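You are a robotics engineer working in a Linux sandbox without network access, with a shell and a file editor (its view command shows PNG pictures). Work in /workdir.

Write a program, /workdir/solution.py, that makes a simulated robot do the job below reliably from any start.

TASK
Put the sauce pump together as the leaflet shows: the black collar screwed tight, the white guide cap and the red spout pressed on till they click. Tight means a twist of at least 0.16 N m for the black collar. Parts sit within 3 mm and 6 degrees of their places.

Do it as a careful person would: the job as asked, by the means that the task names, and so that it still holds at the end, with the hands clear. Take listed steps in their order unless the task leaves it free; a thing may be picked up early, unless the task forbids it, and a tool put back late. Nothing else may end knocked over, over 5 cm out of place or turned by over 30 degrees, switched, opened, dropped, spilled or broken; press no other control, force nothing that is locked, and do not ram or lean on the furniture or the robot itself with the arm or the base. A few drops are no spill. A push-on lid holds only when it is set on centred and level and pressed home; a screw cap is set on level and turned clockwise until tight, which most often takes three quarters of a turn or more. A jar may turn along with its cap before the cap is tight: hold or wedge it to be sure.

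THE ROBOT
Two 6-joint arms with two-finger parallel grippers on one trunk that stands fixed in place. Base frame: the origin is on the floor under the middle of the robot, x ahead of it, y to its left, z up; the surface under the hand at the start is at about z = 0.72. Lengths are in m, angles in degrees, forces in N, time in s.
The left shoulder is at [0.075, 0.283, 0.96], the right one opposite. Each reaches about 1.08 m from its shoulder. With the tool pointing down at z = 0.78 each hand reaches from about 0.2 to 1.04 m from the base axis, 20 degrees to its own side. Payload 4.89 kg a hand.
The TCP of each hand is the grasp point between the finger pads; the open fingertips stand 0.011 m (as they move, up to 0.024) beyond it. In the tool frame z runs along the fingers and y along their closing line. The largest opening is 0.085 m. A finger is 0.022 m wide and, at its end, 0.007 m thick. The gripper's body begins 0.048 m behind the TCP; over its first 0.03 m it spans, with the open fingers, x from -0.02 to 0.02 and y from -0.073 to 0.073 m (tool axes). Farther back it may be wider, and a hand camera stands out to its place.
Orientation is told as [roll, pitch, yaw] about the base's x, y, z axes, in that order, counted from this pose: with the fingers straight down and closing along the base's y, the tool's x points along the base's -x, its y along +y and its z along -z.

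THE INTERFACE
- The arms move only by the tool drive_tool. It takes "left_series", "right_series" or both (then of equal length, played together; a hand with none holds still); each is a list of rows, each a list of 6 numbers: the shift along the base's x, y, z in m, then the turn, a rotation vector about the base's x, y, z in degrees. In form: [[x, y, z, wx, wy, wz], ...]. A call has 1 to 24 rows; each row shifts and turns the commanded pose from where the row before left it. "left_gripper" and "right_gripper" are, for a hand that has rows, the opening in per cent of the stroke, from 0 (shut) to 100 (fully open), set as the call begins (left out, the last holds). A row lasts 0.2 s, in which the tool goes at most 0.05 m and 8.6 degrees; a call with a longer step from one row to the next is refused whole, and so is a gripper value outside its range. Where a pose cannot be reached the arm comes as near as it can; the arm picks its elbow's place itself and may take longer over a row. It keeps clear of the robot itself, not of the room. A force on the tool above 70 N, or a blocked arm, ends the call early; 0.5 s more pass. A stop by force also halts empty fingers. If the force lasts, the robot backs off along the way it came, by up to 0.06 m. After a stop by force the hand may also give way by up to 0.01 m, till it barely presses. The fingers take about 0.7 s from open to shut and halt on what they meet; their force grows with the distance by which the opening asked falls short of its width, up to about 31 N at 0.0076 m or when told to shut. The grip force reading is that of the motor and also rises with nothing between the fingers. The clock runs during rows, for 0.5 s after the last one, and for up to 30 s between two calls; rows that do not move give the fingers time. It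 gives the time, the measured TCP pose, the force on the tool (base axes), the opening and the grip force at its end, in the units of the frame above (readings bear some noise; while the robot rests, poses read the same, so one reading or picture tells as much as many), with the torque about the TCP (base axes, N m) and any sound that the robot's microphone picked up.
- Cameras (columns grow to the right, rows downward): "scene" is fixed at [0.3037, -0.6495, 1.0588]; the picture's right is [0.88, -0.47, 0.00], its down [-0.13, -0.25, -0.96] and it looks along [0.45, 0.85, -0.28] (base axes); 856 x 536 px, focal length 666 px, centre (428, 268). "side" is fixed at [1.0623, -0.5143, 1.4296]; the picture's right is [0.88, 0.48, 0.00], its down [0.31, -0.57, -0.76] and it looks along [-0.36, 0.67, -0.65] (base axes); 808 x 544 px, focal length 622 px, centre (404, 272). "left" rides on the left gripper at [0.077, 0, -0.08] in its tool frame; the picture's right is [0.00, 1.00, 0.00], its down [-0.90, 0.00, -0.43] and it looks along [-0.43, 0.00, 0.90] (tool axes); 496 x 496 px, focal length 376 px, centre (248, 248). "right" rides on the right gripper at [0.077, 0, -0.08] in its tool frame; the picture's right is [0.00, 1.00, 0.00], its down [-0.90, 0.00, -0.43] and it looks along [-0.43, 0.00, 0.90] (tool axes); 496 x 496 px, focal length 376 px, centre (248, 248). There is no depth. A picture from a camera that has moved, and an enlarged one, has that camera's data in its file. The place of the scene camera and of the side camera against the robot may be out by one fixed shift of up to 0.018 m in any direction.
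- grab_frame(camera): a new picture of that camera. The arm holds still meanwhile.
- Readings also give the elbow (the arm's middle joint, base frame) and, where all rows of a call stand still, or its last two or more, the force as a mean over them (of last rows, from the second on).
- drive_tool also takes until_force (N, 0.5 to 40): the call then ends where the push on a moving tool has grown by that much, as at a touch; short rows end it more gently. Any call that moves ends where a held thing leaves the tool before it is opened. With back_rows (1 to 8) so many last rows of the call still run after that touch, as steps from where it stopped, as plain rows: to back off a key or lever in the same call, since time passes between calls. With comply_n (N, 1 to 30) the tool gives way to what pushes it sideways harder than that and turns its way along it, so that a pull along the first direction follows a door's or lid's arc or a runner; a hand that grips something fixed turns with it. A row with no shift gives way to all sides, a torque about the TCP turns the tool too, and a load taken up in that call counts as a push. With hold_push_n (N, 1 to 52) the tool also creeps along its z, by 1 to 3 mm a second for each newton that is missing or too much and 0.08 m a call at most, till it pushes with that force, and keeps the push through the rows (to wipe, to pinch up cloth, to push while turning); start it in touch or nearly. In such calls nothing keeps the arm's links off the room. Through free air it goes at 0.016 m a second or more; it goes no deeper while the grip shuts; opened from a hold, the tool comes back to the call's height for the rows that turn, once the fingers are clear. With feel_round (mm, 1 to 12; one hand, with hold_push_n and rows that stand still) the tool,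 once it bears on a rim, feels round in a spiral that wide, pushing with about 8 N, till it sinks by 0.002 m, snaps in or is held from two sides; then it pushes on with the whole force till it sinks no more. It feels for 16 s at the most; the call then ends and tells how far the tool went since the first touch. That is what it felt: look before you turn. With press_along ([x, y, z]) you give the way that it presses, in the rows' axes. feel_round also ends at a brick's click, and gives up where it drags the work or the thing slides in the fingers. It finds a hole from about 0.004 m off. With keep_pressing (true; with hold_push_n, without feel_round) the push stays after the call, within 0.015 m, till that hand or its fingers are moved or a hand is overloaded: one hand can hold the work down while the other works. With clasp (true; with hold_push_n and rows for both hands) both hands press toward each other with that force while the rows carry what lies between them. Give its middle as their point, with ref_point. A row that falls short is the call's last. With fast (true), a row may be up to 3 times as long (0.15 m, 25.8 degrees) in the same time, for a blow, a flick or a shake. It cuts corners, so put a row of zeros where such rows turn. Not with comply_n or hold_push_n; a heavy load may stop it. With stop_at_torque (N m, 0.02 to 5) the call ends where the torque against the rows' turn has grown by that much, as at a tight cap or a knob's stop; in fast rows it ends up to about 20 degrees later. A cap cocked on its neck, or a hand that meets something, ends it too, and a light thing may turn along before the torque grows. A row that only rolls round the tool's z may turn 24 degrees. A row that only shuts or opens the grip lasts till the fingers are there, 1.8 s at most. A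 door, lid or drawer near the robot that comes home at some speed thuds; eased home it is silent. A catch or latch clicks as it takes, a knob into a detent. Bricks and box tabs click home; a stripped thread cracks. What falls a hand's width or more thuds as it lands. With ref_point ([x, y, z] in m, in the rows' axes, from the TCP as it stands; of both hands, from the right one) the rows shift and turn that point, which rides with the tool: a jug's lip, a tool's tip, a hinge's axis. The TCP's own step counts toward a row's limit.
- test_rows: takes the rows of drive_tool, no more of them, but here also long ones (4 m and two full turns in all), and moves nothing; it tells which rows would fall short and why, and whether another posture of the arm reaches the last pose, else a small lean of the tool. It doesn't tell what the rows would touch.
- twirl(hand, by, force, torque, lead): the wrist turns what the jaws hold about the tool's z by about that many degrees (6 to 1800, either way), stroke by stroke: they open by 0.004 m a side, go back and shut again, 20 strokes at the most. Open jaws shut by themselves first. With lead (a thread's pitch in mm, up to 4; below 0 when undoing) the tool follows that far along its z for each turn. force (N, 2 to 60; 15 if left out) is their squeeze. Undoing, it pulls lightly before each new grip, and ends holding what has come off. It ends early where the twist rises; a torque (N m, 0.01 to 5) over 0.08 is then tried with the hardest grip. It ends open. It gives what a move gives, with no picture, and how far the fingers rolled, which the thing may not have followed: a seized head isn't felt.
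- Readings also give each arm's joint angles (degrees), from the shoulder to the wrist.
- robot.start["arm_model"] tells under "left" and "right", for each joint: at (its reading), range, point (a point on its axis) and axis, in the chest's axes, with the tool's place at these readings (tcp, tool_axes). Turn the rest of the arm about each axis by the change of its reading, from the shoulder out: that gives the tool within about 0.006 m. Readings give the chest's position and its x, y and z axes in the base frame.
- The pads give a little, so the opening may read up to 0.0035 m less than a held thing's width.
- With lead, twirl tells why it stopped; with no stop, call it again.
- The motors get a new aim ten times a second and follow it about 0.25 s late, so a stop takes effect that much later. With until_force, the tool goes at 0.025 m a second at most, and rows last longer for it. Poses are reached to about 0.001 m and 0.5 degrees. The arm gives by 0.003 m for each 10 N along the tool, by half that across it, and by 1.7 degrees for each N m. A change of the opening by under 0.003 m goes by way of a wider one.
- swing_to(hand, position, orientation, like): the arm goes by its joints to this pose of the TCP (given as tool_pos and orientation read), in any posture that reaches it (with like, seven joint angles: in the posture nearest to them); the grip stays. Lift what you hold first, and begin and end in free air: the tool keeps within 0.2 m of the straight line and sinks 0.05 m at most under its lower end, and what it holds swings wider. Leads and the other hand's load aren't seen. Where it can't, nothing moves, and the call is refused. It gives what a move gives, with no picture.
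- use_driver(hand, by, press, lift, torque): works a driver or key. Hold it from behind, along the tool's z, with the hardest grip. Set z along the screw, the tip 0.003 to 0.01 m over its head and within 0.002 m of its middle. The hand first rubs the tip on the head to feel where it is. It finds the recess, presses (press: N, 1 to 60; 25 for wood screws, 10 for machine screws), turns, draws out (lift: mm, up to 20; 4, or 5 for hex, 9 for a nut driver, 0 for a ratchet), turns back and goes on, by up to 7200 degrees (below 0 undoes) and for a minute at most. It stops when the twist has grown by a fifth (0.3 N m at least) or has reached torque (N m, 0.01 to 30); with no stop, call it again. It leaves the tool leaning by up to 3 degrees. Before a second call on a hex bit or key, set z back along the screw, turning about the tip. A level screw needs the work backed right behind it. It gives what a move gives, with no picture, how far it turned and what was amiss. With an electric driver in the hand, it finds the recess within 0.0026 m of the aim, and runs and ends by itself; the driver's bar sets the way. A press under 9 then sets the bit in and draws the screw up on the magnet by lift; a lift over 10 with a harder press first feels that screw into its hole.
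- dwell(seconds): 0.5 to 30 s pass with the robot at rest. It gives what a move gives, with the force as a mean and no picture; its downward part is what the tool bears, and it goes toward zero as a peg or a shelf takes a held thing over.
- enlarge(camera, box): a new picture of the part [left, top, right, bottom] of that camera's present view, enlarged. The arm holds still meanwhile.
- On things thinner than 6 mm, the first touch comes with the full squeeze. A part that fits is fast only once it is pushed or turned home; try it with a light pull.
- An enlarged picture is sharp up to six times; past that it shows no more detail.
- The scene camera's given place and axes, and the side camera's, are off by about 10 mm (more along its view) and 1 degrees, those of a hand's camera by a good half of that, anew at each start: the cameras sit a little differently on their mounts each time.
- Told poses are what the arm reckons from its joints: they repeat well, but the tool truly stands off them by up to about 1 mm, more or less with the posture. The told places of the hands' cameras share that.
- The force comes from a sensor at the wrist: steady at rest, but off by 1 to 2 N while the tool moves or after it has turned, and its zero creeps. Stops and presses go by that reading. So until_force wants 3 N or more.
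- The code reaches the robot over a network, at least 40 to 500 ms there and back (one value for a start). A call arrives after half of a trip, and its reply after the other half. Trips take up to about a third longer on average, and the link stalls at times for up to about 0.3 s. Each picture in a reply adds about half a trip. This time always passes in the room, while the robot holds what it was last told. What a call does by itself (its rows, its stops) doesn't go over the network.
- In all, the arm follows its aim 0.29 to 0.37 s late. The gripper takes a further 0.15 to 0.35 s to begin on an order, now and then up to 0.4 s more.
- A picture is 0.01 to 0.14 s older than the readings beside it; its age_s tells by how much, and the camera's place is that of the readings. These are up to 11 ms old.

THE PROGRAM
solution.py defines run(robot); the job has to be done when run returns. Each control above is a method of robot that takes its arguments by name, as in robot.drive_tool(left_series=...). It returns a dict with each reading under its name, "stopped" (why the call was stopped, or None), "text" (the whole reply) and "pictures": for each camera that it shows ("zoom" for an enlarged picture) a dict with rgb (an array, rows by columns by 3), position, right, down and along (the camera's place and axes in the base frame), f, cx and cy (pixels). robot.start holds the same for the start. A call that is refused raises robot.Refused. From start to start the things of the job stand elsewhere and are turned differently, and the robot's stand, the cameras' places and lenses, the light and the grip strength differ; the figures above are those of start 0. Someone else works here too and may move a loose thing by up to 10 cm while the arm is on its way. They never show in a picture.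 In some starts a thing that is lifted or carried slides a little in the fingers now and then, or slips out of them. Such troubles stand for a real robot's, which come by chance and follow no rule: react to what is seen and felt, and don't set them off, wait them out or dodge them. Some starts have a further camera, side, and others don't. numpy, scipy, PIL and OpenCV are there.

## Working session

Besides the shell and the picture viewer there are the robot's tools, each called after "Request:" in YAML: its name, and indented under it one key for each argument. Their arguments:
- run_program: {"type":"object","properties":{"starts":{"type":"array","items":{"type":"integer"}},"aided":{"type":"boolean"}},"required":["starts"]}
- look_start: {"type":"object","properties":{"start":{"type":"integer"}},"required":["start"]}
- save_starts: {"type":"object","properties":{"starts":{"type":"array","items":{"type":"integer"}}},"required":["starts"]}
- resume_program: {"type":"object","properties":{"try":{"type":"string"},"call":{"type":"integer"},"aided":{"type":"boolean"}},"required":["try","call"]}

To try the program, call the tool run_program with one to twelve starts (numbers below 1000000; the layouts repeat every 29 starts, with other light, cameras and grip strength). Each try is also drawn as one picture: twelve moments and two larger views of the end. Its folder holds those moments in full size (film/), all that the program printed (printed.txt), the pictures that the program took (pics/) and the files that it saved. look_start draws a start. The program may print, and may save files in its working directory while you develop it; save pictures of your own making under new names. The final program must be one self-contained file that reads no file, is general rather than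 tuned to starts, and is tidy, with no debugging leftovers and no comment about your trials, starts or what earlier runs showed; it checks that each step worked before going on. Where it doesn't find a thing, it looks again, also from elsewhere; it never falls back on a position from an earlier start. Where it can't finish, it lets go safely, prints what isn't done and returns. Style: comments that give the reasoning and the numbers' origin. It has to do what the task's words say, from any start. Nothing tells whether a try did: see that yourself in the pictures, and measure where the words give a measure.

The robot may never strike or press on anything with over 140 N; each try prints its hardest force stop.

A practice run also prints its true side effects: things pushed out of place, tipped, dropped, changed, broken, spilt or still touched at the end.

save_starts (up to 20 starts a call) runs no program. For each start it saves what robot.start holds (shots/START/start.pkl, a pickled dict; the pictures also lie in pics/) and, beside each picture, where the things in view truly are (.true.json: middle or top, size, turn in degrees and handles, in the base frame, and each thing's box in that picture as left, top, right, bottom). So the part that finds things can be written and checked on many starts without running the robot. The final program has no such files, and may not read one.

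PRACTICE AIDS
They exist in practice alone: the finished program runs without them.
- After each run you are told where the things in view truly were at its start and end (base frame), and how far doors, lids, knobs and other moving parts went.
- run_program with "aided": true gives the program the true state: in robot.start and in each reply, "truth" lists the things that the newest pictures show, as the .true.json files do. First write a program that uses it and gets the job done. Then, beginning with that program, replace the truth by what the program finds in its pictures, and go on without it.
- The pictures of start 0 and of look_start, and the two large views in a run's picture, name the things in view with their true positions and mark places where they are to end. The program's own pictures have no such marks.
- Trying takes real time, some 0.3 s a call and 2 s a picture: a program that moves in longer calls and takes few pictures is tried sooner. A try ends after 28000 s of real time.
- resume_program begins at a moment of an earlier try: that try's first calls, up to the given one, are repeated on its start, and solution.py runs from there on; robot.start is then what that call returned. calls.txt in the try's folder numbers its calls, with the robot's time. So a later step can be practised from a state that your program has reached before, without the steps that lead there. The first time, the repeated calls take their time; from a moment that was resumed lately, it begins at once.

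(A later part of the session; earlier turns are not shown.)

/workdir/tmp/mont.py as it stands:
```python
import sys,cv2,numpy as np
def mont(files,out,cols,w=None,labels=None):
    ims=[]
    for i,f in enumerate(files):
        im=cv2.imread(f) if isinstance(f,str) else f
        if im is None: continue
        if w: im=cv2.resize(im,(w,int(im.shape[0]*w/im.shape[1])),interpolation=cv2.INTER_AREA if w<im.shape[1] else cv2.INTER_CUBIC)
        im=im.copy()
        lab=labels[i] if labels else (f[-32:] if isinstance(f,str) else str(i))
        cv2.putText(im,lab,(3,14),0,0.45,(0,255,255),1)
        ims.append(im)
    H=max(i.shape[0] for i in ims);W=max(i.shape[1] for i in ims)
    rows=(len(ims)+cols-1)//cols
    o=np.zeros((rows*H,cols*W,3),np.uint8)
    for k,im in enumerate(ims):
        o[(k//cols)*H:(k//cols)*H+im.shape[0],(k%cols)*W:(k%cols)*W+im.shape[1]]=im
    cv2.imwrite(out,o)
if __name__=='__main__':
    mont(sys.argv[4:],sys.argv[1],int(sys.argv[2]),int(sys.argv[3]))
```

View /workdir/tmp/m1.png

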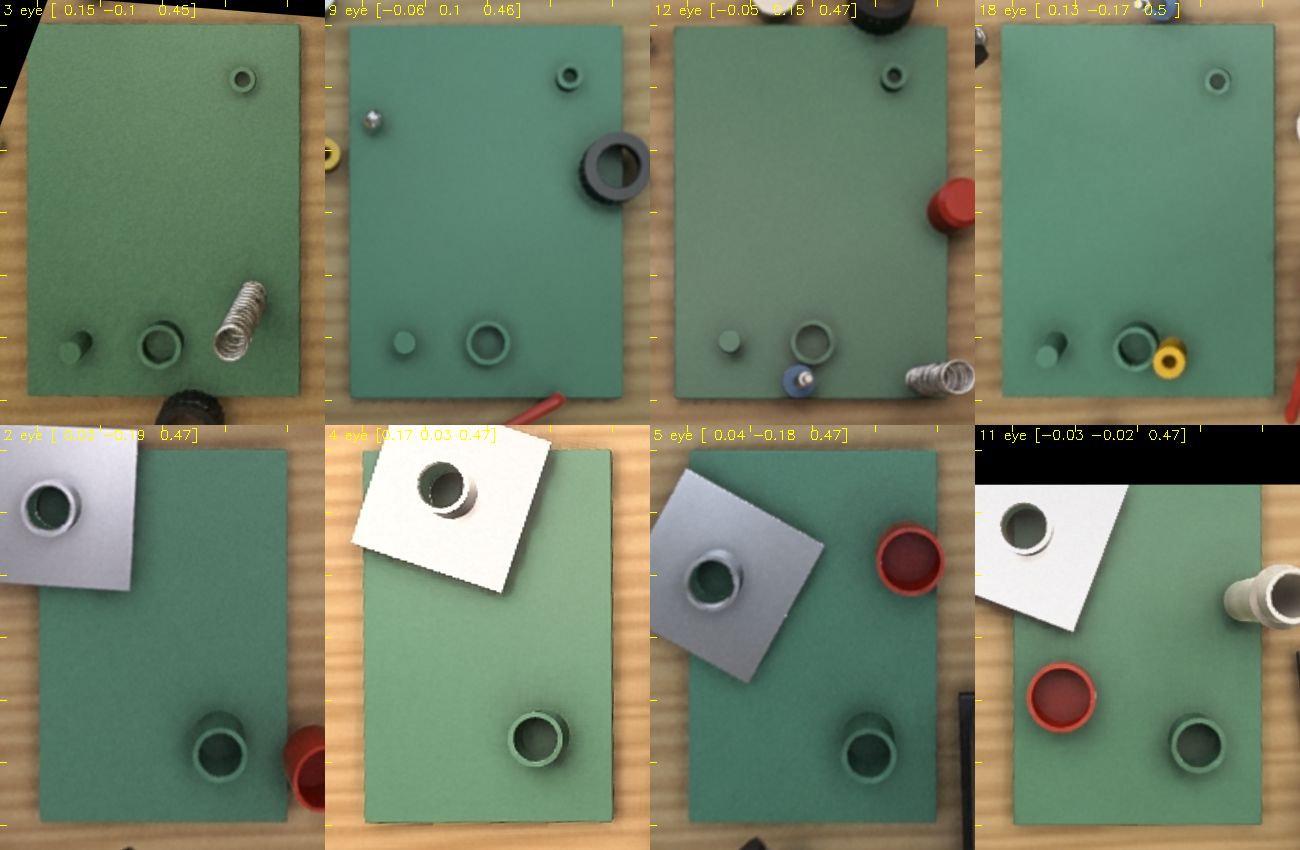

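View /workdir/tmp/m2.png

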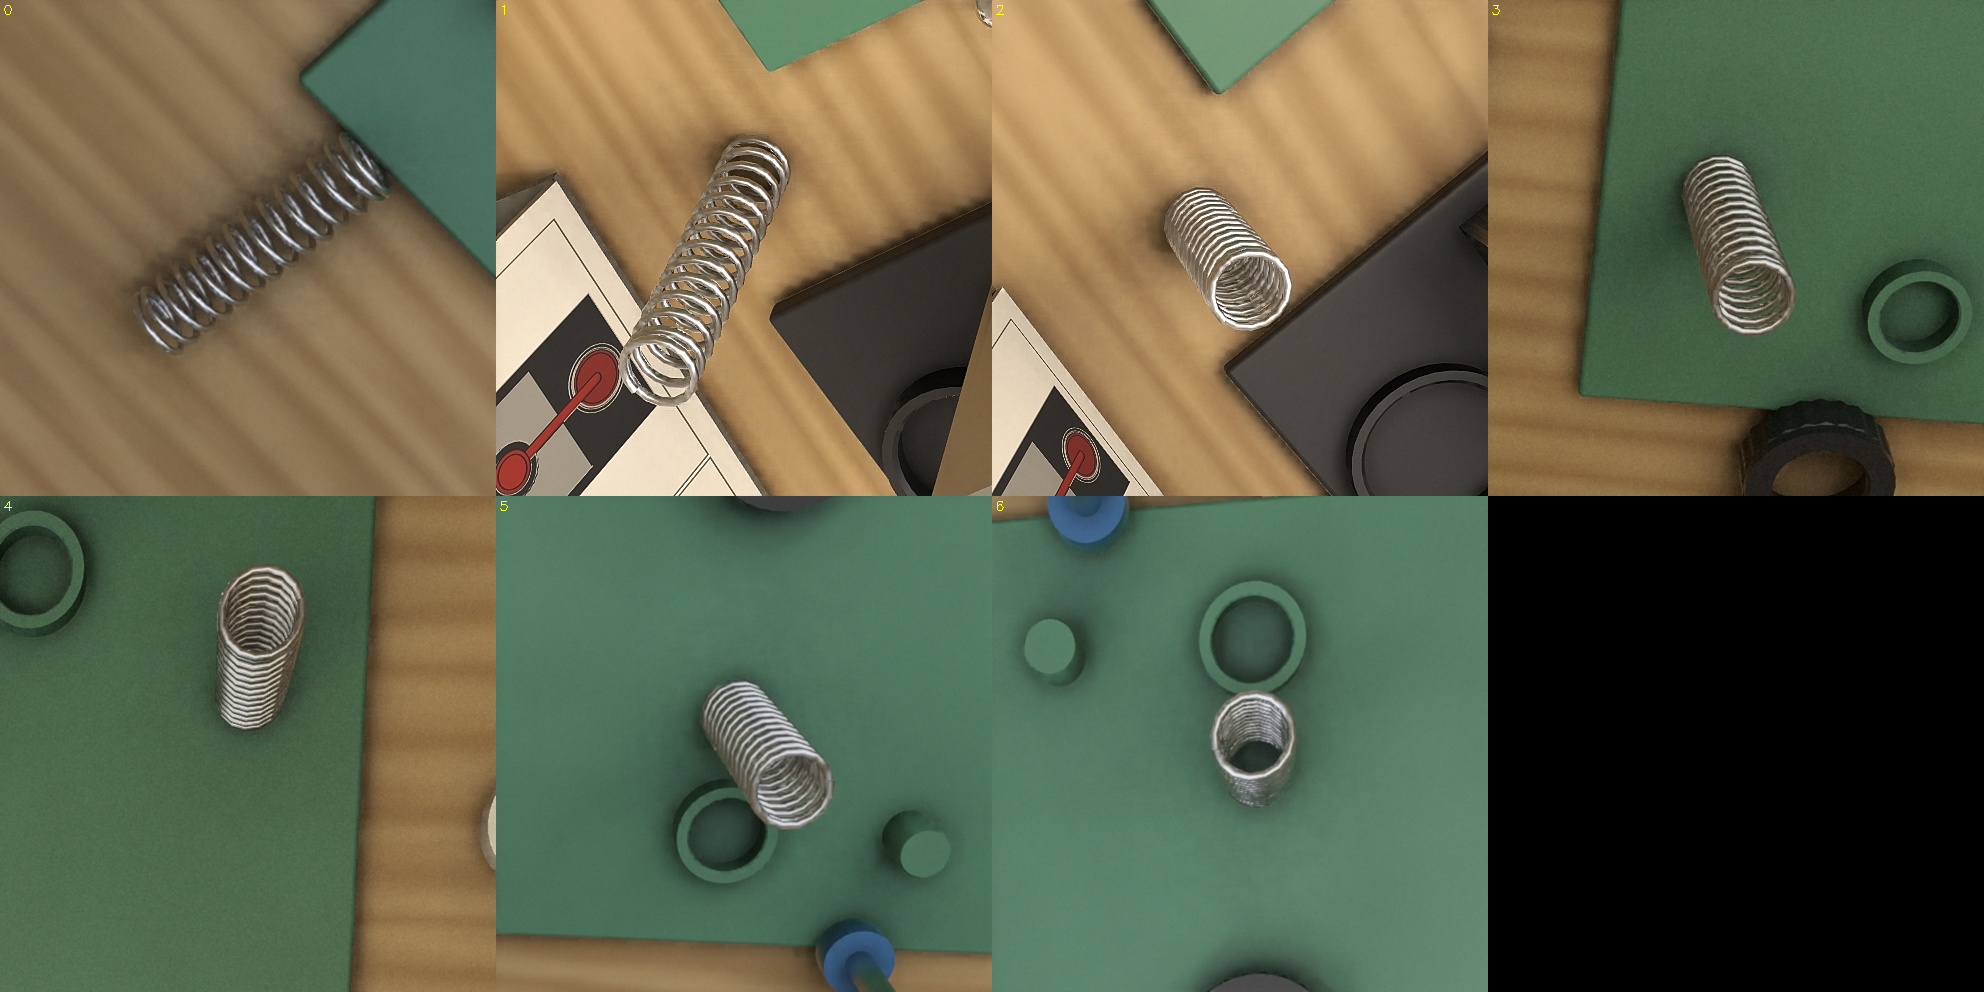

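```bash
cd /workdir; ls; wc -l src/*.py tmp/*.py; ls runs | head -50
```

```text
data
pics
runs
shots
solution.py
src
start0
tmp
  159 src/a_base.py
  112 src/b_solids.py
  188 src/c_views.py
   44 tmp/ba.py
   42 tmp/collect.py
   19 tmp/cov.py
   47 tmp/dev.py
   19 tmp/mont.py
   24 tmp/t1.py
   31 tmp/t2.py
    9 tmp/t3.py
    6 tmp/t4.py
   44 tmp/t5.py
   21 tmp/t6.py
   12 tmp/tk.py
  777 total
002_start0
003_start0
004_start0
005_start0
006_start0
006_start14
007_start1
007_start10
007_start11
007_start12
007_start2
007_start3
007_start4
007_start5
007_start6
007_start7
007_start8
007_start9
008_start13
008_start15
008_start16
008_start17
008_start18
008_start19
```

```bash
cd /workdir; cat src/a_base.py src/b_solids.py
```

```text
import cv2
import numpy as np
from scipy import ndimage
from scipy.spatial.transform import Rotation

UP = np.array([0.0, 0.0, 1.0])
TOOL_DOWN = np.diag([-1.0, 1.0, -1.0])      # the tool's axes at orientation [0, 0, 0]


# ---------------------------------------------------------------- geometry

def unit(v):
    v = np.asarray(v, float)
    return v / np.maximum(np.linalg.norm(v, axis=-1, keepdims=True), 1e-12)


def turn(axis, degrees):
    return Rotation.from_rotvec(unit(axis) * np.radians(degrees)).as_matrix()


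def heading(degrees):
    return np.array([np.cos(np.radians(degrees)), np.sin(np.radians(degrees)), 0.0])


def bearing(v):
    return float(np.degrees(np.arctan2(v[1], v[0])))


def angle_between(a, b):
    return float(np.degrees(np.arccos(np.clip(unit(a) @ unit(b), -1, 1))))


def wrap(degrees, period=360.0):
    return (degrees + period / 2) % period - period / 2


def align(a, b):
    """The least rotation that takes direction a to direction b."""
    axis = np.cross(a, b)
    if np.linalg.norm(axis) < 1e-9:
        axis = np.cross(a, [1.0, 0.01, 0.0])
    return turn(axis, angle_between(a, b))


def frame(rotation=np.eye(3), origin=(0, 0, 0)):
    pose = np.eye(4)
    pose[:3, :3], pose[:3, 3] = rotation, origin
    return pose


def inverse(pose):
    return frame(pose[:3, :3].T, -pose[:3, :3].T @ pose[:3, 3])


def apply(pose, points):
    return np.asarray(points, float) @ pose[:3, :3].T + pose[:3, 3]


def shifted(pose, shift):
    return frame(pose[:3, :3], pose[:3, 3] + shift)


def nudged(pose, step):
    """The pose shifted by step[:3] and turned by step[3:] (radians), both in its own axes."""
    return pose @ frame(Rotation.from_rotvec(step[3:]).as_matrix(), step[:3])


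def difference(a, b):
    """The row (shift, rotation vector in degrees) that leads from pose a to pose b."""
    spin = Rotation.from_matrix(b[:3, :3] @ a[:3, :3].T).as_rotvec(degrees=True)
    return np.r_[b[:3, 3] - a[:3, 3], spin]


# ---------------------------------------------------------------- the arms

class Kinematics:
    """Forward and inverse kinematics of one arm, from robot.start["arm_model"]."""

    JOINTS = [0, 1, 3, 4, 5, 6]             # the third of the seven readings is a dummy

    def __init__(self, start, hand):
        model = start["arm_model"][hand]
        chest = frame(np.array(start["chest axes"]).T, start["chest position"])
        self.home = np.array(model["at"])[self.JOINTS]
        self.range = np.array(model["range"])[self.JOINTS]
        self.points = apply(chest, model["point"])[self.JOINTS]
        self.axes = unit(np.array(model["axis"]) @ chest[:3, :3].T)[self.JOINTS]
        self.tool = chest @ frame(Rotation.from_matrix(np.array(model["tool_axes"]).T).as_matrix(),
                                  model["tcp"])
        p, a = self.points, self.axes
        self.base = p[0]
        wrist = p[5] + a[5] * ((p[4] - p[5]) @ a[5])        # where the last two axes cross
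        self.hand_length = np.linalg.norm(wrist - self.tool[:3, 3])
        self.wrist_length = (wrist - p[4]) @ a[4]
        self.offset = (wrist - self.base) @ a[1]
        self.links = [self._in_plane(p[2] - p[1], a[1]), self._in_plane(p[3] - p[2], a[1])]

    @staticmethod
    def _in_plane(v, normal):
        return v - normal * (v @ normal)

    @staticmethod
    def _angle(a, b, axis):
        """Signed angles in degrees from a to b about axis (all broadcast)."""
        along = np.sum(a * axis, -1) * np.sum(b * axis, -1)
        return np.degrees(np.arctan2(np.sum(np.cross(a, b) * axis, -1), np.sum(a * b, -1) - along))

    def link_poses(self, q):
        """How each link has moved from the start, for joint sets q (n by 6): n by 6 by 4 by 4."""
        q = np.atleast_2d(q)
        moved, out = np.tile(np.eye(4), (len(q), 1, 1)), []
        for j in range(6):
            step = np.tile(np.eye(4), (len(q), 1, 1))
            step[:, :3, :3] = Rotation.from_rotvec(
                np.radians(q[:, j] - self.home[j])[:, None] * self.axes[j]).as_matrix()
            step[:, :3, 3] = self.points[j] - step[:, :3, :3] @ self.points[j]
            moved = moved @ step
            out.append(moved)
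        return np.stack(out, 1)

    def forward(self, q):
        return self.link_poses(q)[:, 5] @ self.tool

    def solve(self, poses):
        """Joints (n by 6, NaN where out of reach) for tool poses, in the start's kind of posture."""
        poses = np.asarray(poses).reshape(-1, 4, 4)
        a, z = self.axes, poses[:, :3, 2]
        wrist = poses[:, :3, 3] - self.hand_length * z
        reach = wrist - self.base
        with np.errstate(invalid="ignore"):
            azimuth = (np.arctan2(reach[:, 1], reach[:, 0])
                       - np.arcsin(self.offset / np.hypot(reach[:, 0], reach[:, 1])))
            out = np.stack([np.cos(azimuth), np.sin(azimuth), 0 * azimuth], 1)
            side = np.cross(UP, out)
            axis5 = unit(np.cross(z, side)) * np.sign(np.cross(self.tool[:3, 2], a[1]) @ a[4])
            span = wrist - self.wrist_length * axis5 - self.base
            r, h = np.sum(span * out, 1), span[:, 2]
            upper, fore = (np.linalg.norm(link) for link in self.links)
            bend = np.arccos((r * r + h * h - upper ** 2 - fore ** 2) / (2 * upper * fore))
            lean = np.arctan2(r, h) - np.arctan2(fore * np.sin(bend), upper + fore * np.cos(bend))
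        change = np.zeros((len(poses), 6))
        change[:, 0] = self._angle(a[1], side, a[0])
        change[:, 1] = np.degrees(lean) - self._angle(UP, self.links[0], a[1])
        change[:, 2] = np.degrees(bend) - self._angle(self.links[0], self.links[1], a[1])
        pitch = self._angle(UP, axis5, side) - self._angle(UP, a[4], a[1])
        change[:, 3] = (pitch - change[:, 1] - change[:, 2]) * np.sign(a[3] @ a[1])
        change[:, 4] = self._angle(side, z, axis5) - self._angle(a[1], self.tool[:3, 2], a[4])
        change[:, 5] = ((self._angle(axis5, poses[:, :3, 0], z) - self._angle(a[4], self.tool[:3, 0], self.tool[:3, 2]))
                        * np.sign(a[5] @ self.tool[:3, 2]))
        middle = self.range.mean(1)
        return middle + wrap(self.home + change - middle)

    def margin(self, q):
        """Degrees left to the nearest joint limit or singular posture; negative if there are none."""
        q = np.atleast_2d(q)
        room = np.minimum(q - self.range[:, 0], self.range[:, 1] - q).min(1)
        # The arm is singular with the elbow straight and with the fifth joint at 0 or 180 degrees.
        room = np.minimum(room, np.minimum(q[:, 2] - 8, np.minimum(q[:, 4], 180 - q[:, 4]) - 15))
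        return np.nan_to_num(room, nan=-1.0)


# ---------------------------------------------------------------- shapes

class Tube:
    """A tube or cylinder about the z axis of its own frame."""

    def __init__(self, radius, z0, z1, bore=0.0, at=np.eye(4)):
        self.radius, self.z0, self.z1, self.bore, self.at = radius, z0, z1, bore, at
        self.middle = apply(at, [0, 0, (z0 + z1) / 2])
        self.extent = np.hypot(radius, (z1 - z0) / 2)

    def distance(self, points):
        p = apply(inverse(self.at), points)
        r = np.hypot(p[..., 0], p[..., 1])
        across = np.maximum(r - self.radius, self.bore - r) if self.bore else r - self.radius
        along = np.maximum(self.z0 - p[..., 2], p[..., 2] - self.z1)
        return np.hypot(np.maximum(across, 0), np.maximum(along, 0)) + np.minimum(np.maximum(across, along), 0)

    def hides(self, points, eye, grow):
        p = apply(inverse(self.at), points)
        ray = apply(inverse(self.at), eye) - p + 1e-12
        t = np.sort([(self.z0 - grow - p[:, 2]) / ray[:, 2], (self.z1 + grow - p[:, 2]) / ray[:, 2]], 0)
        t0, t1 = np.maximum(t[0], 0), np.minimum(t[1], 1)
        nearest = np.clip(-np.sum(p[:, :2] * ray[:, :2], 1) / np.sum(ray[:, :2] ** 2, 1), t0, t1)
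        r0, r1, least = (np.linalg.norm(p[:, :2] + s[:, None] * ray[:, :2], axis=1) for s in (t0, t1, nearest))
        return (t0 < t1) & (least < self.radius + grow) & (np.maximum(r0, r1) > (self.bore - grow) * (self.bore > 0))

    def corners(self):
        return apply(self.at, np.vstack([circle(self.radius, z, 24)[0] for z in (self.z0, self.z1)]))


class Box:
    """A box between two corners in its own frame."""

    def __init__(self, low, high, at=np.eye(4)):
        self.half = np.abs(np.subtract(high, low)) / 2
        self.at = at @ frame(origin=np.add(low, high) / 2)
        self.middle, self.extent = self.at[:3, 3], np.linalg.norm(self.half)

    def distance(self, points):
        d = np.abs(apply(inverse(self.at), points)) - self.half
        return np.linalg.norm(np.maximum(d, 0), axis=-1) + np.minimum(d.max(-1), 0)

    def hides(self, points, eye, grow):
        p = apply(inverse(self.at), points)
        ray = apply(inverse(self.at), eye) - p + 1e-12
        t = np.sort([(-self.half - grow - p) / ray, (self.half + grow - p) / ray], 0)
        return np.maximum(t[0].max(1), 0) < np.minimum(t[1].min(1), 1)

    def corners(self):
        return apply(self.at, (np.indices((2, 2, 2)).reshape(3, 8).T * 2 - 1) * self.half)


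def circle(radius, z, count, centre=(0, 0)):
    """Points and tangents of a level circle."""
    a = (np.arange(count) + 0.5) * 2 * np.pi / count
    return (np.c_[centre[0] + radius * np.cos(a), centre[1] + radius * np.sin(a), np.full(count, z)],
            np.c_[-np.sin(a), np.cos(a), np.zeros(count)])


def segment(a, b, count):
    a, b = np.asarray(a, float), np.asarray(b, float)
    return a + np.outer((np.arange(count) + 0.5) / count, b - a), np.tile(unit(b - a), (count, 1))


def rectangle(x0, x1, y0, y1, z):
    corners = [(x0, y0, z), (x1, y0, z), (x1, y1, z), (x0, y1, z)]
    return list(zip(corners, corners[1:] + corners[:1]))


class Shape:
    """A rigid thing: solids that take up room, and the edges that a camera sees of it.

    circles are (radius, z) or (radius, z, centre); lines are (a, b); rods are (a, b, radius) and
    show as two outlines; a ball is (centre, radius)."""

    def __init__(self, solids, circles=(), lines=(), rods=(), ball=None):
        self.solids, self.circles, self.lines, self.rods, self.ball = solids, circles, lines, rods, ball
        corners = np.vstack([s.corners() for s in solids])
        self.corners = corners
        self.middle = (corners.min(0) + corners.max(0)) / 2
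        self.extent = np.linalg.norm(corners - self.middle, axis=1).max()

    def distance(self, points):
        return np.min([s.distance(points) for s in self.solids], 0)

    def hides(self, points, eye, grow=0.0):
        return np.any([s.hides(points, eye, grow) for s in self.solids], 0)

    def edges(self, eye, pitch):
        """Points and tangents, about pitch apart, of the edges that can be seen from eye."""
        def count(length):
            return int(np.ceil(length / pitch))

        found = [circle(c[0], c[1], max(12, count(2 * np.pi * c[0])), *c[2:]) for c in self.circles]
        found += [segment(a, b, count(np.linalg.norm(np.subtract(a, b)))) for a, b in self.lines]
        for a, b, radius in self.rods:
            axis = unit(np.subtract(b, a))
            out = eye - a - axis * ((eye - a) @ axis)
            sine = radius / np.linalg.norm(out)
            for side in (-1, 1) if sine < 0.9 else ():
                shift = radius * (sine * unit(out) + side * np.sqrt(1 - sine ** 2) * np.cross(axis, unit(out)))
                found.append(segment(a + shift, b + shift, count(np.linalg.norm(np.subtract(a, b)))))
        if self.ball:
            centre, radius = self.ball
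            points, tangents = circle(radius, 0, max(16, count(2 * np.pi * radius)))
            facing = align(UP, eye - centre).T
            return points @ facing + centre, tangents @ facing
        points, tangents = (np.vstack(part) for part in zip(*found))
        seen = ~self.hides(points, eye, -0.0003)
        return points[seen], tangents[seen]
```

```bash
cd /workdir; cat src/c_views.py; cat tmp/dev.py; cat tmp/collect.py
```

```text
# ---------------------------------------------------------------- pictures

# The hand cameras' nominal place in the tool frame: its columns are right, down and along.
MOUNT = frame(np.array([[0, 1, 0], [-0.9026, 0, -0.4305], [-0.4305, 0, 0.9026]]).T, [0.077, 0, -0.08])
PICTURE, FOCAL = 496, 376.0


def look_up(image, uv):
    """The image's values at pixel places uv (any shape by 2); zero outside of it."""
    flat = (uv.reshape(-1, 2) - 0.5).astype(np.float32)
    padded = np.resize(flat, (-(-len(flat) // 1024) or 1, 1024, 2))
    values = cv2.remap(image, padded, None, cv2.INTER_LINEAR)
    return values.reshape(-1, *image.shape[2:])[:len(flat)].reshape(uv.shape[:-1] + image.shape[2:])


class View:
    """One picture of a hand camera, with the camera's true place and what stands in its way."""

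    def __init__(self, picture, mount, blockers=()):
        axes = Rotation.from_matrix(np.array([picture[k] for k in ("right", "down", "along")]).T).as_matrix()
        self.tool = frame(axes, picture["position"]) @ inverse(MOUNT)
        self.pose = self.tool @ mount
        self.eye = self.pose[:3, 3]
        self.rgb = picture["rgb"]
        self.size = np.array(self.rgb.shape[1::-1])
        self.f, self.centre = picture["f"], np.array([picture["cx"], picture["cy"]])
        self.blockers = [(shape, self.tool @ at) for shape, at in blockers]
        # Edges are measured in log brightness, which makes them alike in light and in shade.
        self.smooth = cv2.GaussianBlur(np.log(self.rgb.astype(np.float32) + 25), (0, 0), 0.9)
        self._grain = {}

    def project(self, points):
        p = apply(inverse(self.pose), points)
        return self.centre + self.f * p[..., :2] / np.maximum(p[..., 2:], 1e-3)

    def rays(self, uv):
        uv = np.asarray(uv, float)
        return np.concatenate([(uv - self.centre) / self.f, np.ones_like(uv[..., :1])], -1) @ self.pose[:3, :3].T

    def on_level(self, uv, z):
        rays = self.rays(uv)
        return self.eye + rays * ((z - self.eye[2]) / rays[..., 2:])

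    def scale(self, point):
        """Pixels to the metre at this point."""
        return self.f / max((point - self.eye) @ self.pose[:3, 2], 0.02)

    def sees(self, points, others=(), border=3):
        """Which points lie in the picture and behind none of the others, (shape, pose) each."""
        uv = self.project(points)
        seen = np.all((uv > border) & (uv < self.size - border), -1)
        for grow, things in ((0.002, self.blockers), (-0.0003, others)):
            for shape, pose in things:
                if seen.any():
                    back = inverse(pose)
                    seen[seen] = ~shape.hides(apply(back, points[seen]), apply(back, self.eye), grow)
        return seen

    def outline(self, shape, pose, pixels, others=()):
        """A shape's visible edge points, some pixels apart: in its frame, and their picture normals."""
        pitch = pixels / self.scale(apply(pose, shape.middle))
        points, tangents = shape.edges(apply(inverse(pose), self.eye), pitch)
        way = self.project(apply(pose, points + 1e-4 * tangents)) - self.project(apply(pose, points))
        seen = self.sees(apply(pose, points), others)
        return points[seen], unit(way[seen])[:, ::-1] * [1, -1]

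    def grain(self, blur):
        """How clearly, and which way, an edge runs at each pixel: cosine and sine of twice its angle."""
        blur = round(blur * 2) / 2
        if blur not in self._grain:
            dx, dy = (cv2.Sobel(self.smooth, -1, *d, scale=1 / 8) for d in ((1, 0), (0, 1)))
            xx, yy, xy = (dx * dx).sum(2), (dy * dy).sum(2), (dx * dy).sum(2)
            field = np.dstack([xx - yy, 2 * xy]) / (xx + yy + 0.04 ** 2)[..., None]
            self._grain[blur] = cv2.GaussianBlur(field, (0, 0), blur) if blur else field
        return self._grain[blur]

    def edge_match(self, uv, normals, blur=0.0):
        """From -1 to 1: how well the picture's edges at uv agree with these normals."""
        double = np.c_[normals[:, 0] ** 2 - normals[:, 1] ** 2, 2 * normals[:, 0] * normals[:, 1]]
        return np.sum(look_up(self.grain(blur), uv) * double, -1)

    def find_edges(self, uv, normals, reach):
        """For each point, the offset along its normal to the likeliest edge nearby, and its clearness."""
        steps = np.arange(-int(reach) - 3, int(reach) + 4)
        along = uv[:, None, None] + steps[None, :, None, None] * normals[:, None, None]
        along = along + np.array([-1.5, 0, 1.5])[:, None] * (normals[:, ::-1] * [1, -1])[:, None, None]
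        colours = look_up(self.smooth, np.clip(along, 0.5, self.size - 0.5)).mean(2)
        slope = np.linalg.norm(colours[:, 2:] - colours[:, :-2], axis=2) / 2
        before, here, after = slope[:, :-2], slope[:, 1:-1], slope[:, 2:]
        clear = here ** 2 / (here ** 2 + 0.04 ** 2) * ((here >= before) & (here > after))
        offset = steps[2:-2] + 0.5 * (before - after) / np.minimum(before - 2 * here + after, -1e-9)
        best = np.argmax(clear * here ** 0.3 * np.exp(-np.clip(offset / reach, -9, 9) ** 2), 1)
        rows = np.arange(len(uv))
        return np.clip(offset[rows, best], -reach - 2, reach + 2), clear[rows, best]


def fit_pose(shape, pose, views, freedom, reach, others=(), expected=None):
    """Moves a shape until its edges lie on those of the pictures.

    freedom holds the standard deviations of the three shifts (m) and three turns (degrees) about
    the expected pose, in the shape's axes; reach is how far (m) edges are first sought.
    Returns the pose and the share of the shape's visible edges that the pictures bear out."""
    expected = pose if expected is None else expected
    stiffness = 1 / np.maximum(np.r_[freedom[:3], np.radians(freedom[3:])], 1e-7)
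    share = 0.0
    for shrink in (1, 1, 0.7, 0.5, 0.35, 0.25, 0.15, 0.1):
        slopes, offsets, weights, widths = [], [], [], []
        for view in views:
            points, normals = view.outline(shape, pose, 4, others)
            if len(points) < 4:
                continue
            uv = view.project(apply(pose, points))
            pixels = max(reach * shrink * view.scale(apply(pose, shape.middle)), 1.8)
            offset, clear = view.find_edges(uv, normals, pixels)
            moved = [view.project(apply(nudged(pose, step), points)) for step in np.eye(6) * 1e-5]
            slopes.append(np.sum((np.array(moved) - uv) * normals, 2).T / 1e-5)
            offsets.append(offset)
            weights.append(clear)
            widths.append(np.full(len(uv), pixels / 2.5))
        if not slopes:
            return pose, 0.0
        slope, offset, clear, width = (np.concatenate(x) for x in (slopes, offsets, weights, widths))
        gap = inverse(pose) @ expected
        pull = np.r_[gap[:3, 3], Rotation.from_matrix(gap[:3, :3]).as_rotvec()]
        step = np.zeros(6)
        for _ in range(4):
            # Neighbouring edge points err alike, so each counts as a measurement of only 3 pixels.
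            weight = clear / (1 + ((offset - slope @ step) / width) ** 2) ** 2 / np.maximum(width, 3) ** 2
            step = np.linalg.solve(slope.T @ (slope * weight[:, None]) + np.diag(stiffness ** 2),
                                   slope.T @ (offset * weight) + stiffness ** 2 * pull)
        pose = nudged(pose, step)
        share = float(np.mean(clear * (np.abs(offset - slope @ step) < np.maximum(width * 1.5, 1.2))))
    return pose, share


def lattice(step, x, y, z=0.0):
    """Shifts on a grid of this step, out to x, y and z either way."""
    ticks = [np.arange(-int(half / step + 1e-6), int(half / step + 1e-6) + 1) * step for half in (x, y, z)]
    return np.stack(np.meshgrid(*ticks, indexing="ij"), -1).reshape(-1, 3)


def match_shifts(shape, pose, shifts, views, step, others=()):
    """How well the shape's edges match the pictures at each shift of a grid with this step."""
    total, count = np.zeros(len(shifts)), 1e-9
    for view in views:
        scale = view.scale(apply(pose, shape.middle))
        points, normals = view.outline(shape, pose, max(4, scale * shape.extent / 12), others)
        if len(points):
            blur = 0.35 * step * scale
            uv = view.project(apply(pose, points)[None] + shifts[:, None])
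            total += view.edge_match(uv, normals, blur).sum(1) * np.hypot(1, blur / 2)
            count += len(points)
    return total / count


def best_apart(scores, places, apart, count):
    """Indices of the best scores whose places lie apart from each other."""
    scores, chosen = np.array(scores, float), []
    while len(chosen) < count and np.isfinite(scores).any():
        chosen.append(int(np.argmax(scores)))
        scores[np.linalg.norm(places - places[chosen[-1]], axis=1) < apart] = -np.inf
    return chosen


def pad_edges():
    """The straight edges of the wide open finger pads, in the tool frame (measured on zoomed pictures)."""
    one = [((0.011, 0.0491, 0.005), (0.011, 0.0491, -0.025)), ((0.011, 0.0441, 0.005), (0.011, 0.0441, -0.025)),
           ((-0.011, 0.0426, 0.005), (-0.011, 0.0426, -0.025)), ((-0.005, 0.0426, 0.0113), (0.005, 0.0426, 0.0113)),
           ((0.0095, 0.0435, 0.00987), (0.0095, 0.048, 0.00987)), ((0.011, 0.0446, -0.02615), (0.011, 0.048, -0.02615))]
    return Shape([Box((0, 0, 0), (1e-3, 1e-3, 1e-3))], lines=one + [np.multiply(line, (1, -1, 1)) for line in one])


def measure_mount(pictures):
    """Where a hand camera truly sits on its tool, from pictures of its open fingers, and how sure that is."""
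    views = [View(picture, MOUNT) for picture in pictures]
    for view in views:
        view.pose, view.eye = MOUNT, MOUNT[:3, 3]
    pads, shifts, fits = pad_edges(), lattice(0.002, 0.022, 0.022, 0.022), []
    for k in best_apart(match_shifts(pads, np.eye(4), shifts, views, 0.002), shifts, 0.003, 12):
        near = shifts[k] + lattice(0.0005, 0.002, 0.002, 0.002)
        start = frame(origin=near[np.argmax(match_shifts(pads, np.eye(4), near, views, 0.0005))])
        fits.append(fit_pose(pads, start, views, [0.01] * 3 + [1] * 3, 0.001))
        if fits[-1][1] > 0.9:
            break
    pose, share = max(fits, key=lambda fit: fit[1])
    return inverse(pose) @ MOUNT, share
import glob,pickle,sys,time
for f in sorted(glob.glob('/workdir/src/*.py')): exec(compile(open(f).read(),f,'exec'))
sys.path.insert(0,'/workdir/tmp')
from mont import mont
np.set_printoptions(precision=2,suppress=True,linewidth=170)
def load(s):
    D=pickle.load(open(f'/workdir/data/s{s}.pkl','rb'))
    for v in D['views']: v['pic']['rgb']=cv2.imdecode(v['pic']['rgb'],1)
    return D
def draw(view,things,up=1,pix=4,others=()):
    im=cv2.resize(np.ascontiguousarray(view.rgb[...,::-1]),None,fx=up,fy=up,interpolation=cv2.INTER_CUBIC)
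    for shape,pose in things:
        p,n=view.outline(shape,pose,pix,[o for o in others if o[0] is not shape])
        for u in view.project(apply(pose,p)):
            cv2.circle(im,tuple(int(round((x*up-0.5)*16)) for x in u),12,(255,0,255),-1,cv2.LINE_AA,4)
    return im
def fit_dims(make,P,free,inst,sig=0.001,reach=0.001,rounds=3,verbose=True):
    """inst: list of dict(views,pose,freedom,expected,others)"""
    P=dict(P);P0=dict(P)
    for it in range(rounds):
        sh=make(P);shs=[make({**P,k:P[k]+1e-7}) for k in free]
        H=np.eye(len(free))/sig**2;g=np.array([P0[k]-P[k] for k in free])/sig**2;shares=[]
        for I in inst:
            I['pose'],I['share']=fit_pose(sh,I['pose'],I['views'],I['freedom'],reach,I.get('others',()),I['expected']);pose=I['pose'];shares.append(I['share'])
            J=[];r=[];w=[]
            for v in I['views']:
                pitch=4/v.scale(apply(pose,sh.middle));eye=apply(inverse(pose),v.eye)
                p,t=sh.edges(eye,pitch);pp=[s.edges(eye,pitch)[0] for s in shs]
                if any(len(x)!=len(p) for x in pp) or not len(p): continue
                uv=v.project(apply(pose,p));n=unit(v.project(apply(pose,p+1e-4*t))-uv)[:,::-1]*[1,-1]
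                ok=v.sees(apply(pose,p),I.get('others',()));px=max(1.8,reach*(0.8 if it<rounds-1 else .4)*v.scale(apply(pose,sh.middle)))
                o,c=v.find_edges(uv,n,px)
                J.append(np.c_[np.array([np.sum((v.project(apply(pose,x))-uv)*n,1)/1e-7 for x in pp]).T,np.array([np.sum((v.project(apply(nudged(pose,s),p))-uv)*n,1)/1e-6 for s in np.eye(6)*1e-6]).T]);r.append(o);w.append(c*ok/(1+(o/px*1.5)**2)**2/9)
            if not J: continue
            J,r,w=np.vstack(J),np.concatenate(r),np.concatenate(w);k=len(free)
            A=J.T@(J*w[:,None]);b=J.T@(r*w);st=1/np.maximum(np.r_[I['freedom'][:3],np.radians(I['freedom'][3:])],1e-7)**2
            gap=inverse(pose)@I['expected'];A[k:,k:]+=np.diag(st);b[k:]+=st*np.r_[gap[:3,3],Rotation.from_matrix(gap[:3,:3]).as_rotvec()]
            S=A[:k,k:]@np.linalg.inv(A[k:,k:]);H+=A[:k,:k]-S@A[k:,:k];g+=b[:k]-S@b[k:]
        d=np.linalg.solve(H,g)
        for k,x in zip(free,d): P[k]+=x
        if verbose and it in(0,rounds-2,rounds-1): print(it,{k:round(P[k]*1000,2) for k in free},'share %.2f min %.2f'%(np.median(shares),min(shares)))
    return P
import os
if os.path.exists('/workdir/data/mounts.pkl'): MOUNTS=pickle.load(open('/workdir/data/mounts.pkl','rb'))
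FING=[(Shape([Box((-.013,s*.042,-.06),(.013,s*.07,.0115)) for s in(-1,1)]),np.eye(4))]
def views(D,s,kind):
    return [View(v['pic'],MOUNTS[s,v['hand']],FING) for v in D['views'] if v['kind']==kind]

import pickle
def hand_pose(kin,position,lean,roll):
    az=bearing(np.array(position)-kin.base)
    return frame(turn(UP,az)@turn([0,1,0],-lean)@turn(UP,roll)@TOOL_DOWN,position)
S={'left':[((0.52,0.36,1.12),-10,35),((0.66,0.16,1.10),0,15),((0.80,0.42,1.10),-5,0),((0.94,0.46,1.08),35,-150),((0.92,0.16,1.08),35,150)],
   'right':[((0.40,0.0,1.12),-15,-40),((0.50,-0.22,1.10),-10,-25),((0.78,-0.18,1.10),0,-15),((0.70,-0.08,1.10),15,150),((0.90,-0.25,1.08),30,-150)]}
def run(robot):
    K={h:Kinematics(robot.start,h) for h in('left','right')}
    truth={t['name']:t for t in robot.start['truth']}
    out=[];seen={}
    def keep(h,kind,r,p):
        for t in p.get('truth',[]): truth.setdefault(t['name'],t)
        pic=dict(list(p['pictures'].values())[0])
        pic['rgb']=cv2.imencode('.png',pic['rgb'])[1]
        out.append(dict(hand=h,kind=kind,pic=pic,pos=r[h+'_tool_pos'],ori=r[h+'_orientation'],opening=r[h+'_opening'],q=r[h+'_joint angles']))
        return pic
    for i in range(5):
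        for h in S:
            T=hand_pose(K[h],*S[h][i]);q=K[h].solve(T)[0]
            try:
                robot.swing_to(hand=h,position=T[:3,3].tolist(),orientation=Rotation.from_matrix(T[:3,:3]@TOOL_DOWN).as_euler('xyz',degrees=True).tolist(),like=[float(x) for x in np.insert(q,2,0)])
            except robot.Refused as e: print(h,i,e)
        r=robot.dwell(seconds=0.5)
        for h in S:
            pic=keep(h,'survey',r,robot.grab_frame(camera=h))
            for n,t in truth.items():
                if 'size' not in t or 'board' in n or n=='leaflet' or seen.get((n,h),0)>=2: continue
                c=np.array([pic['right'],pic['down'],pic['along']])@(np.array(t['centre'])-pic['position'])
                u,v=248+376*c[:2]/c[2]; w=max(42,376*(max(t['size'])*0.6+0.025)/c[2])
                m=376*max(t['size'])*0.5/c[2]+8
                if m<u<496-m and m<v<496-m and (v<315-m or abs(u-248)<135-m):
                    u,v=np.clip([u,v],w,496-w)
                    keep(h,n,r,robot.enlarge(camera=h,box=[int(u-w),int(v-w),int(u-w)+int(2*w),int(v-w)+int(2*w)]))
                    seen[n,h]=seen.get((n,h),0)+1
        if i==2:
            for g,boxes in ((100,([0,248,248,496],[248,248,496,496])),(30,([124,248,372,496],))):
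                if g<100: r=robot.drive_tool(left_series=[[0]*6]*4,right_series=[[0]*6]*4,left_gripper=g,right_gripper=g)
                for h in S:
                    for b in boxes: keep(h,'fingers',r,robot.enlarge(camera=h,box=b))
            robot.drive_tool(left_series=[[0]*6]*2,right_series=[[0]*6]*2,left_gripper=100,right_gripper=100)
    pickle.dump(dict(views=out,truth=truth),open('data.pkl','wb'))
```

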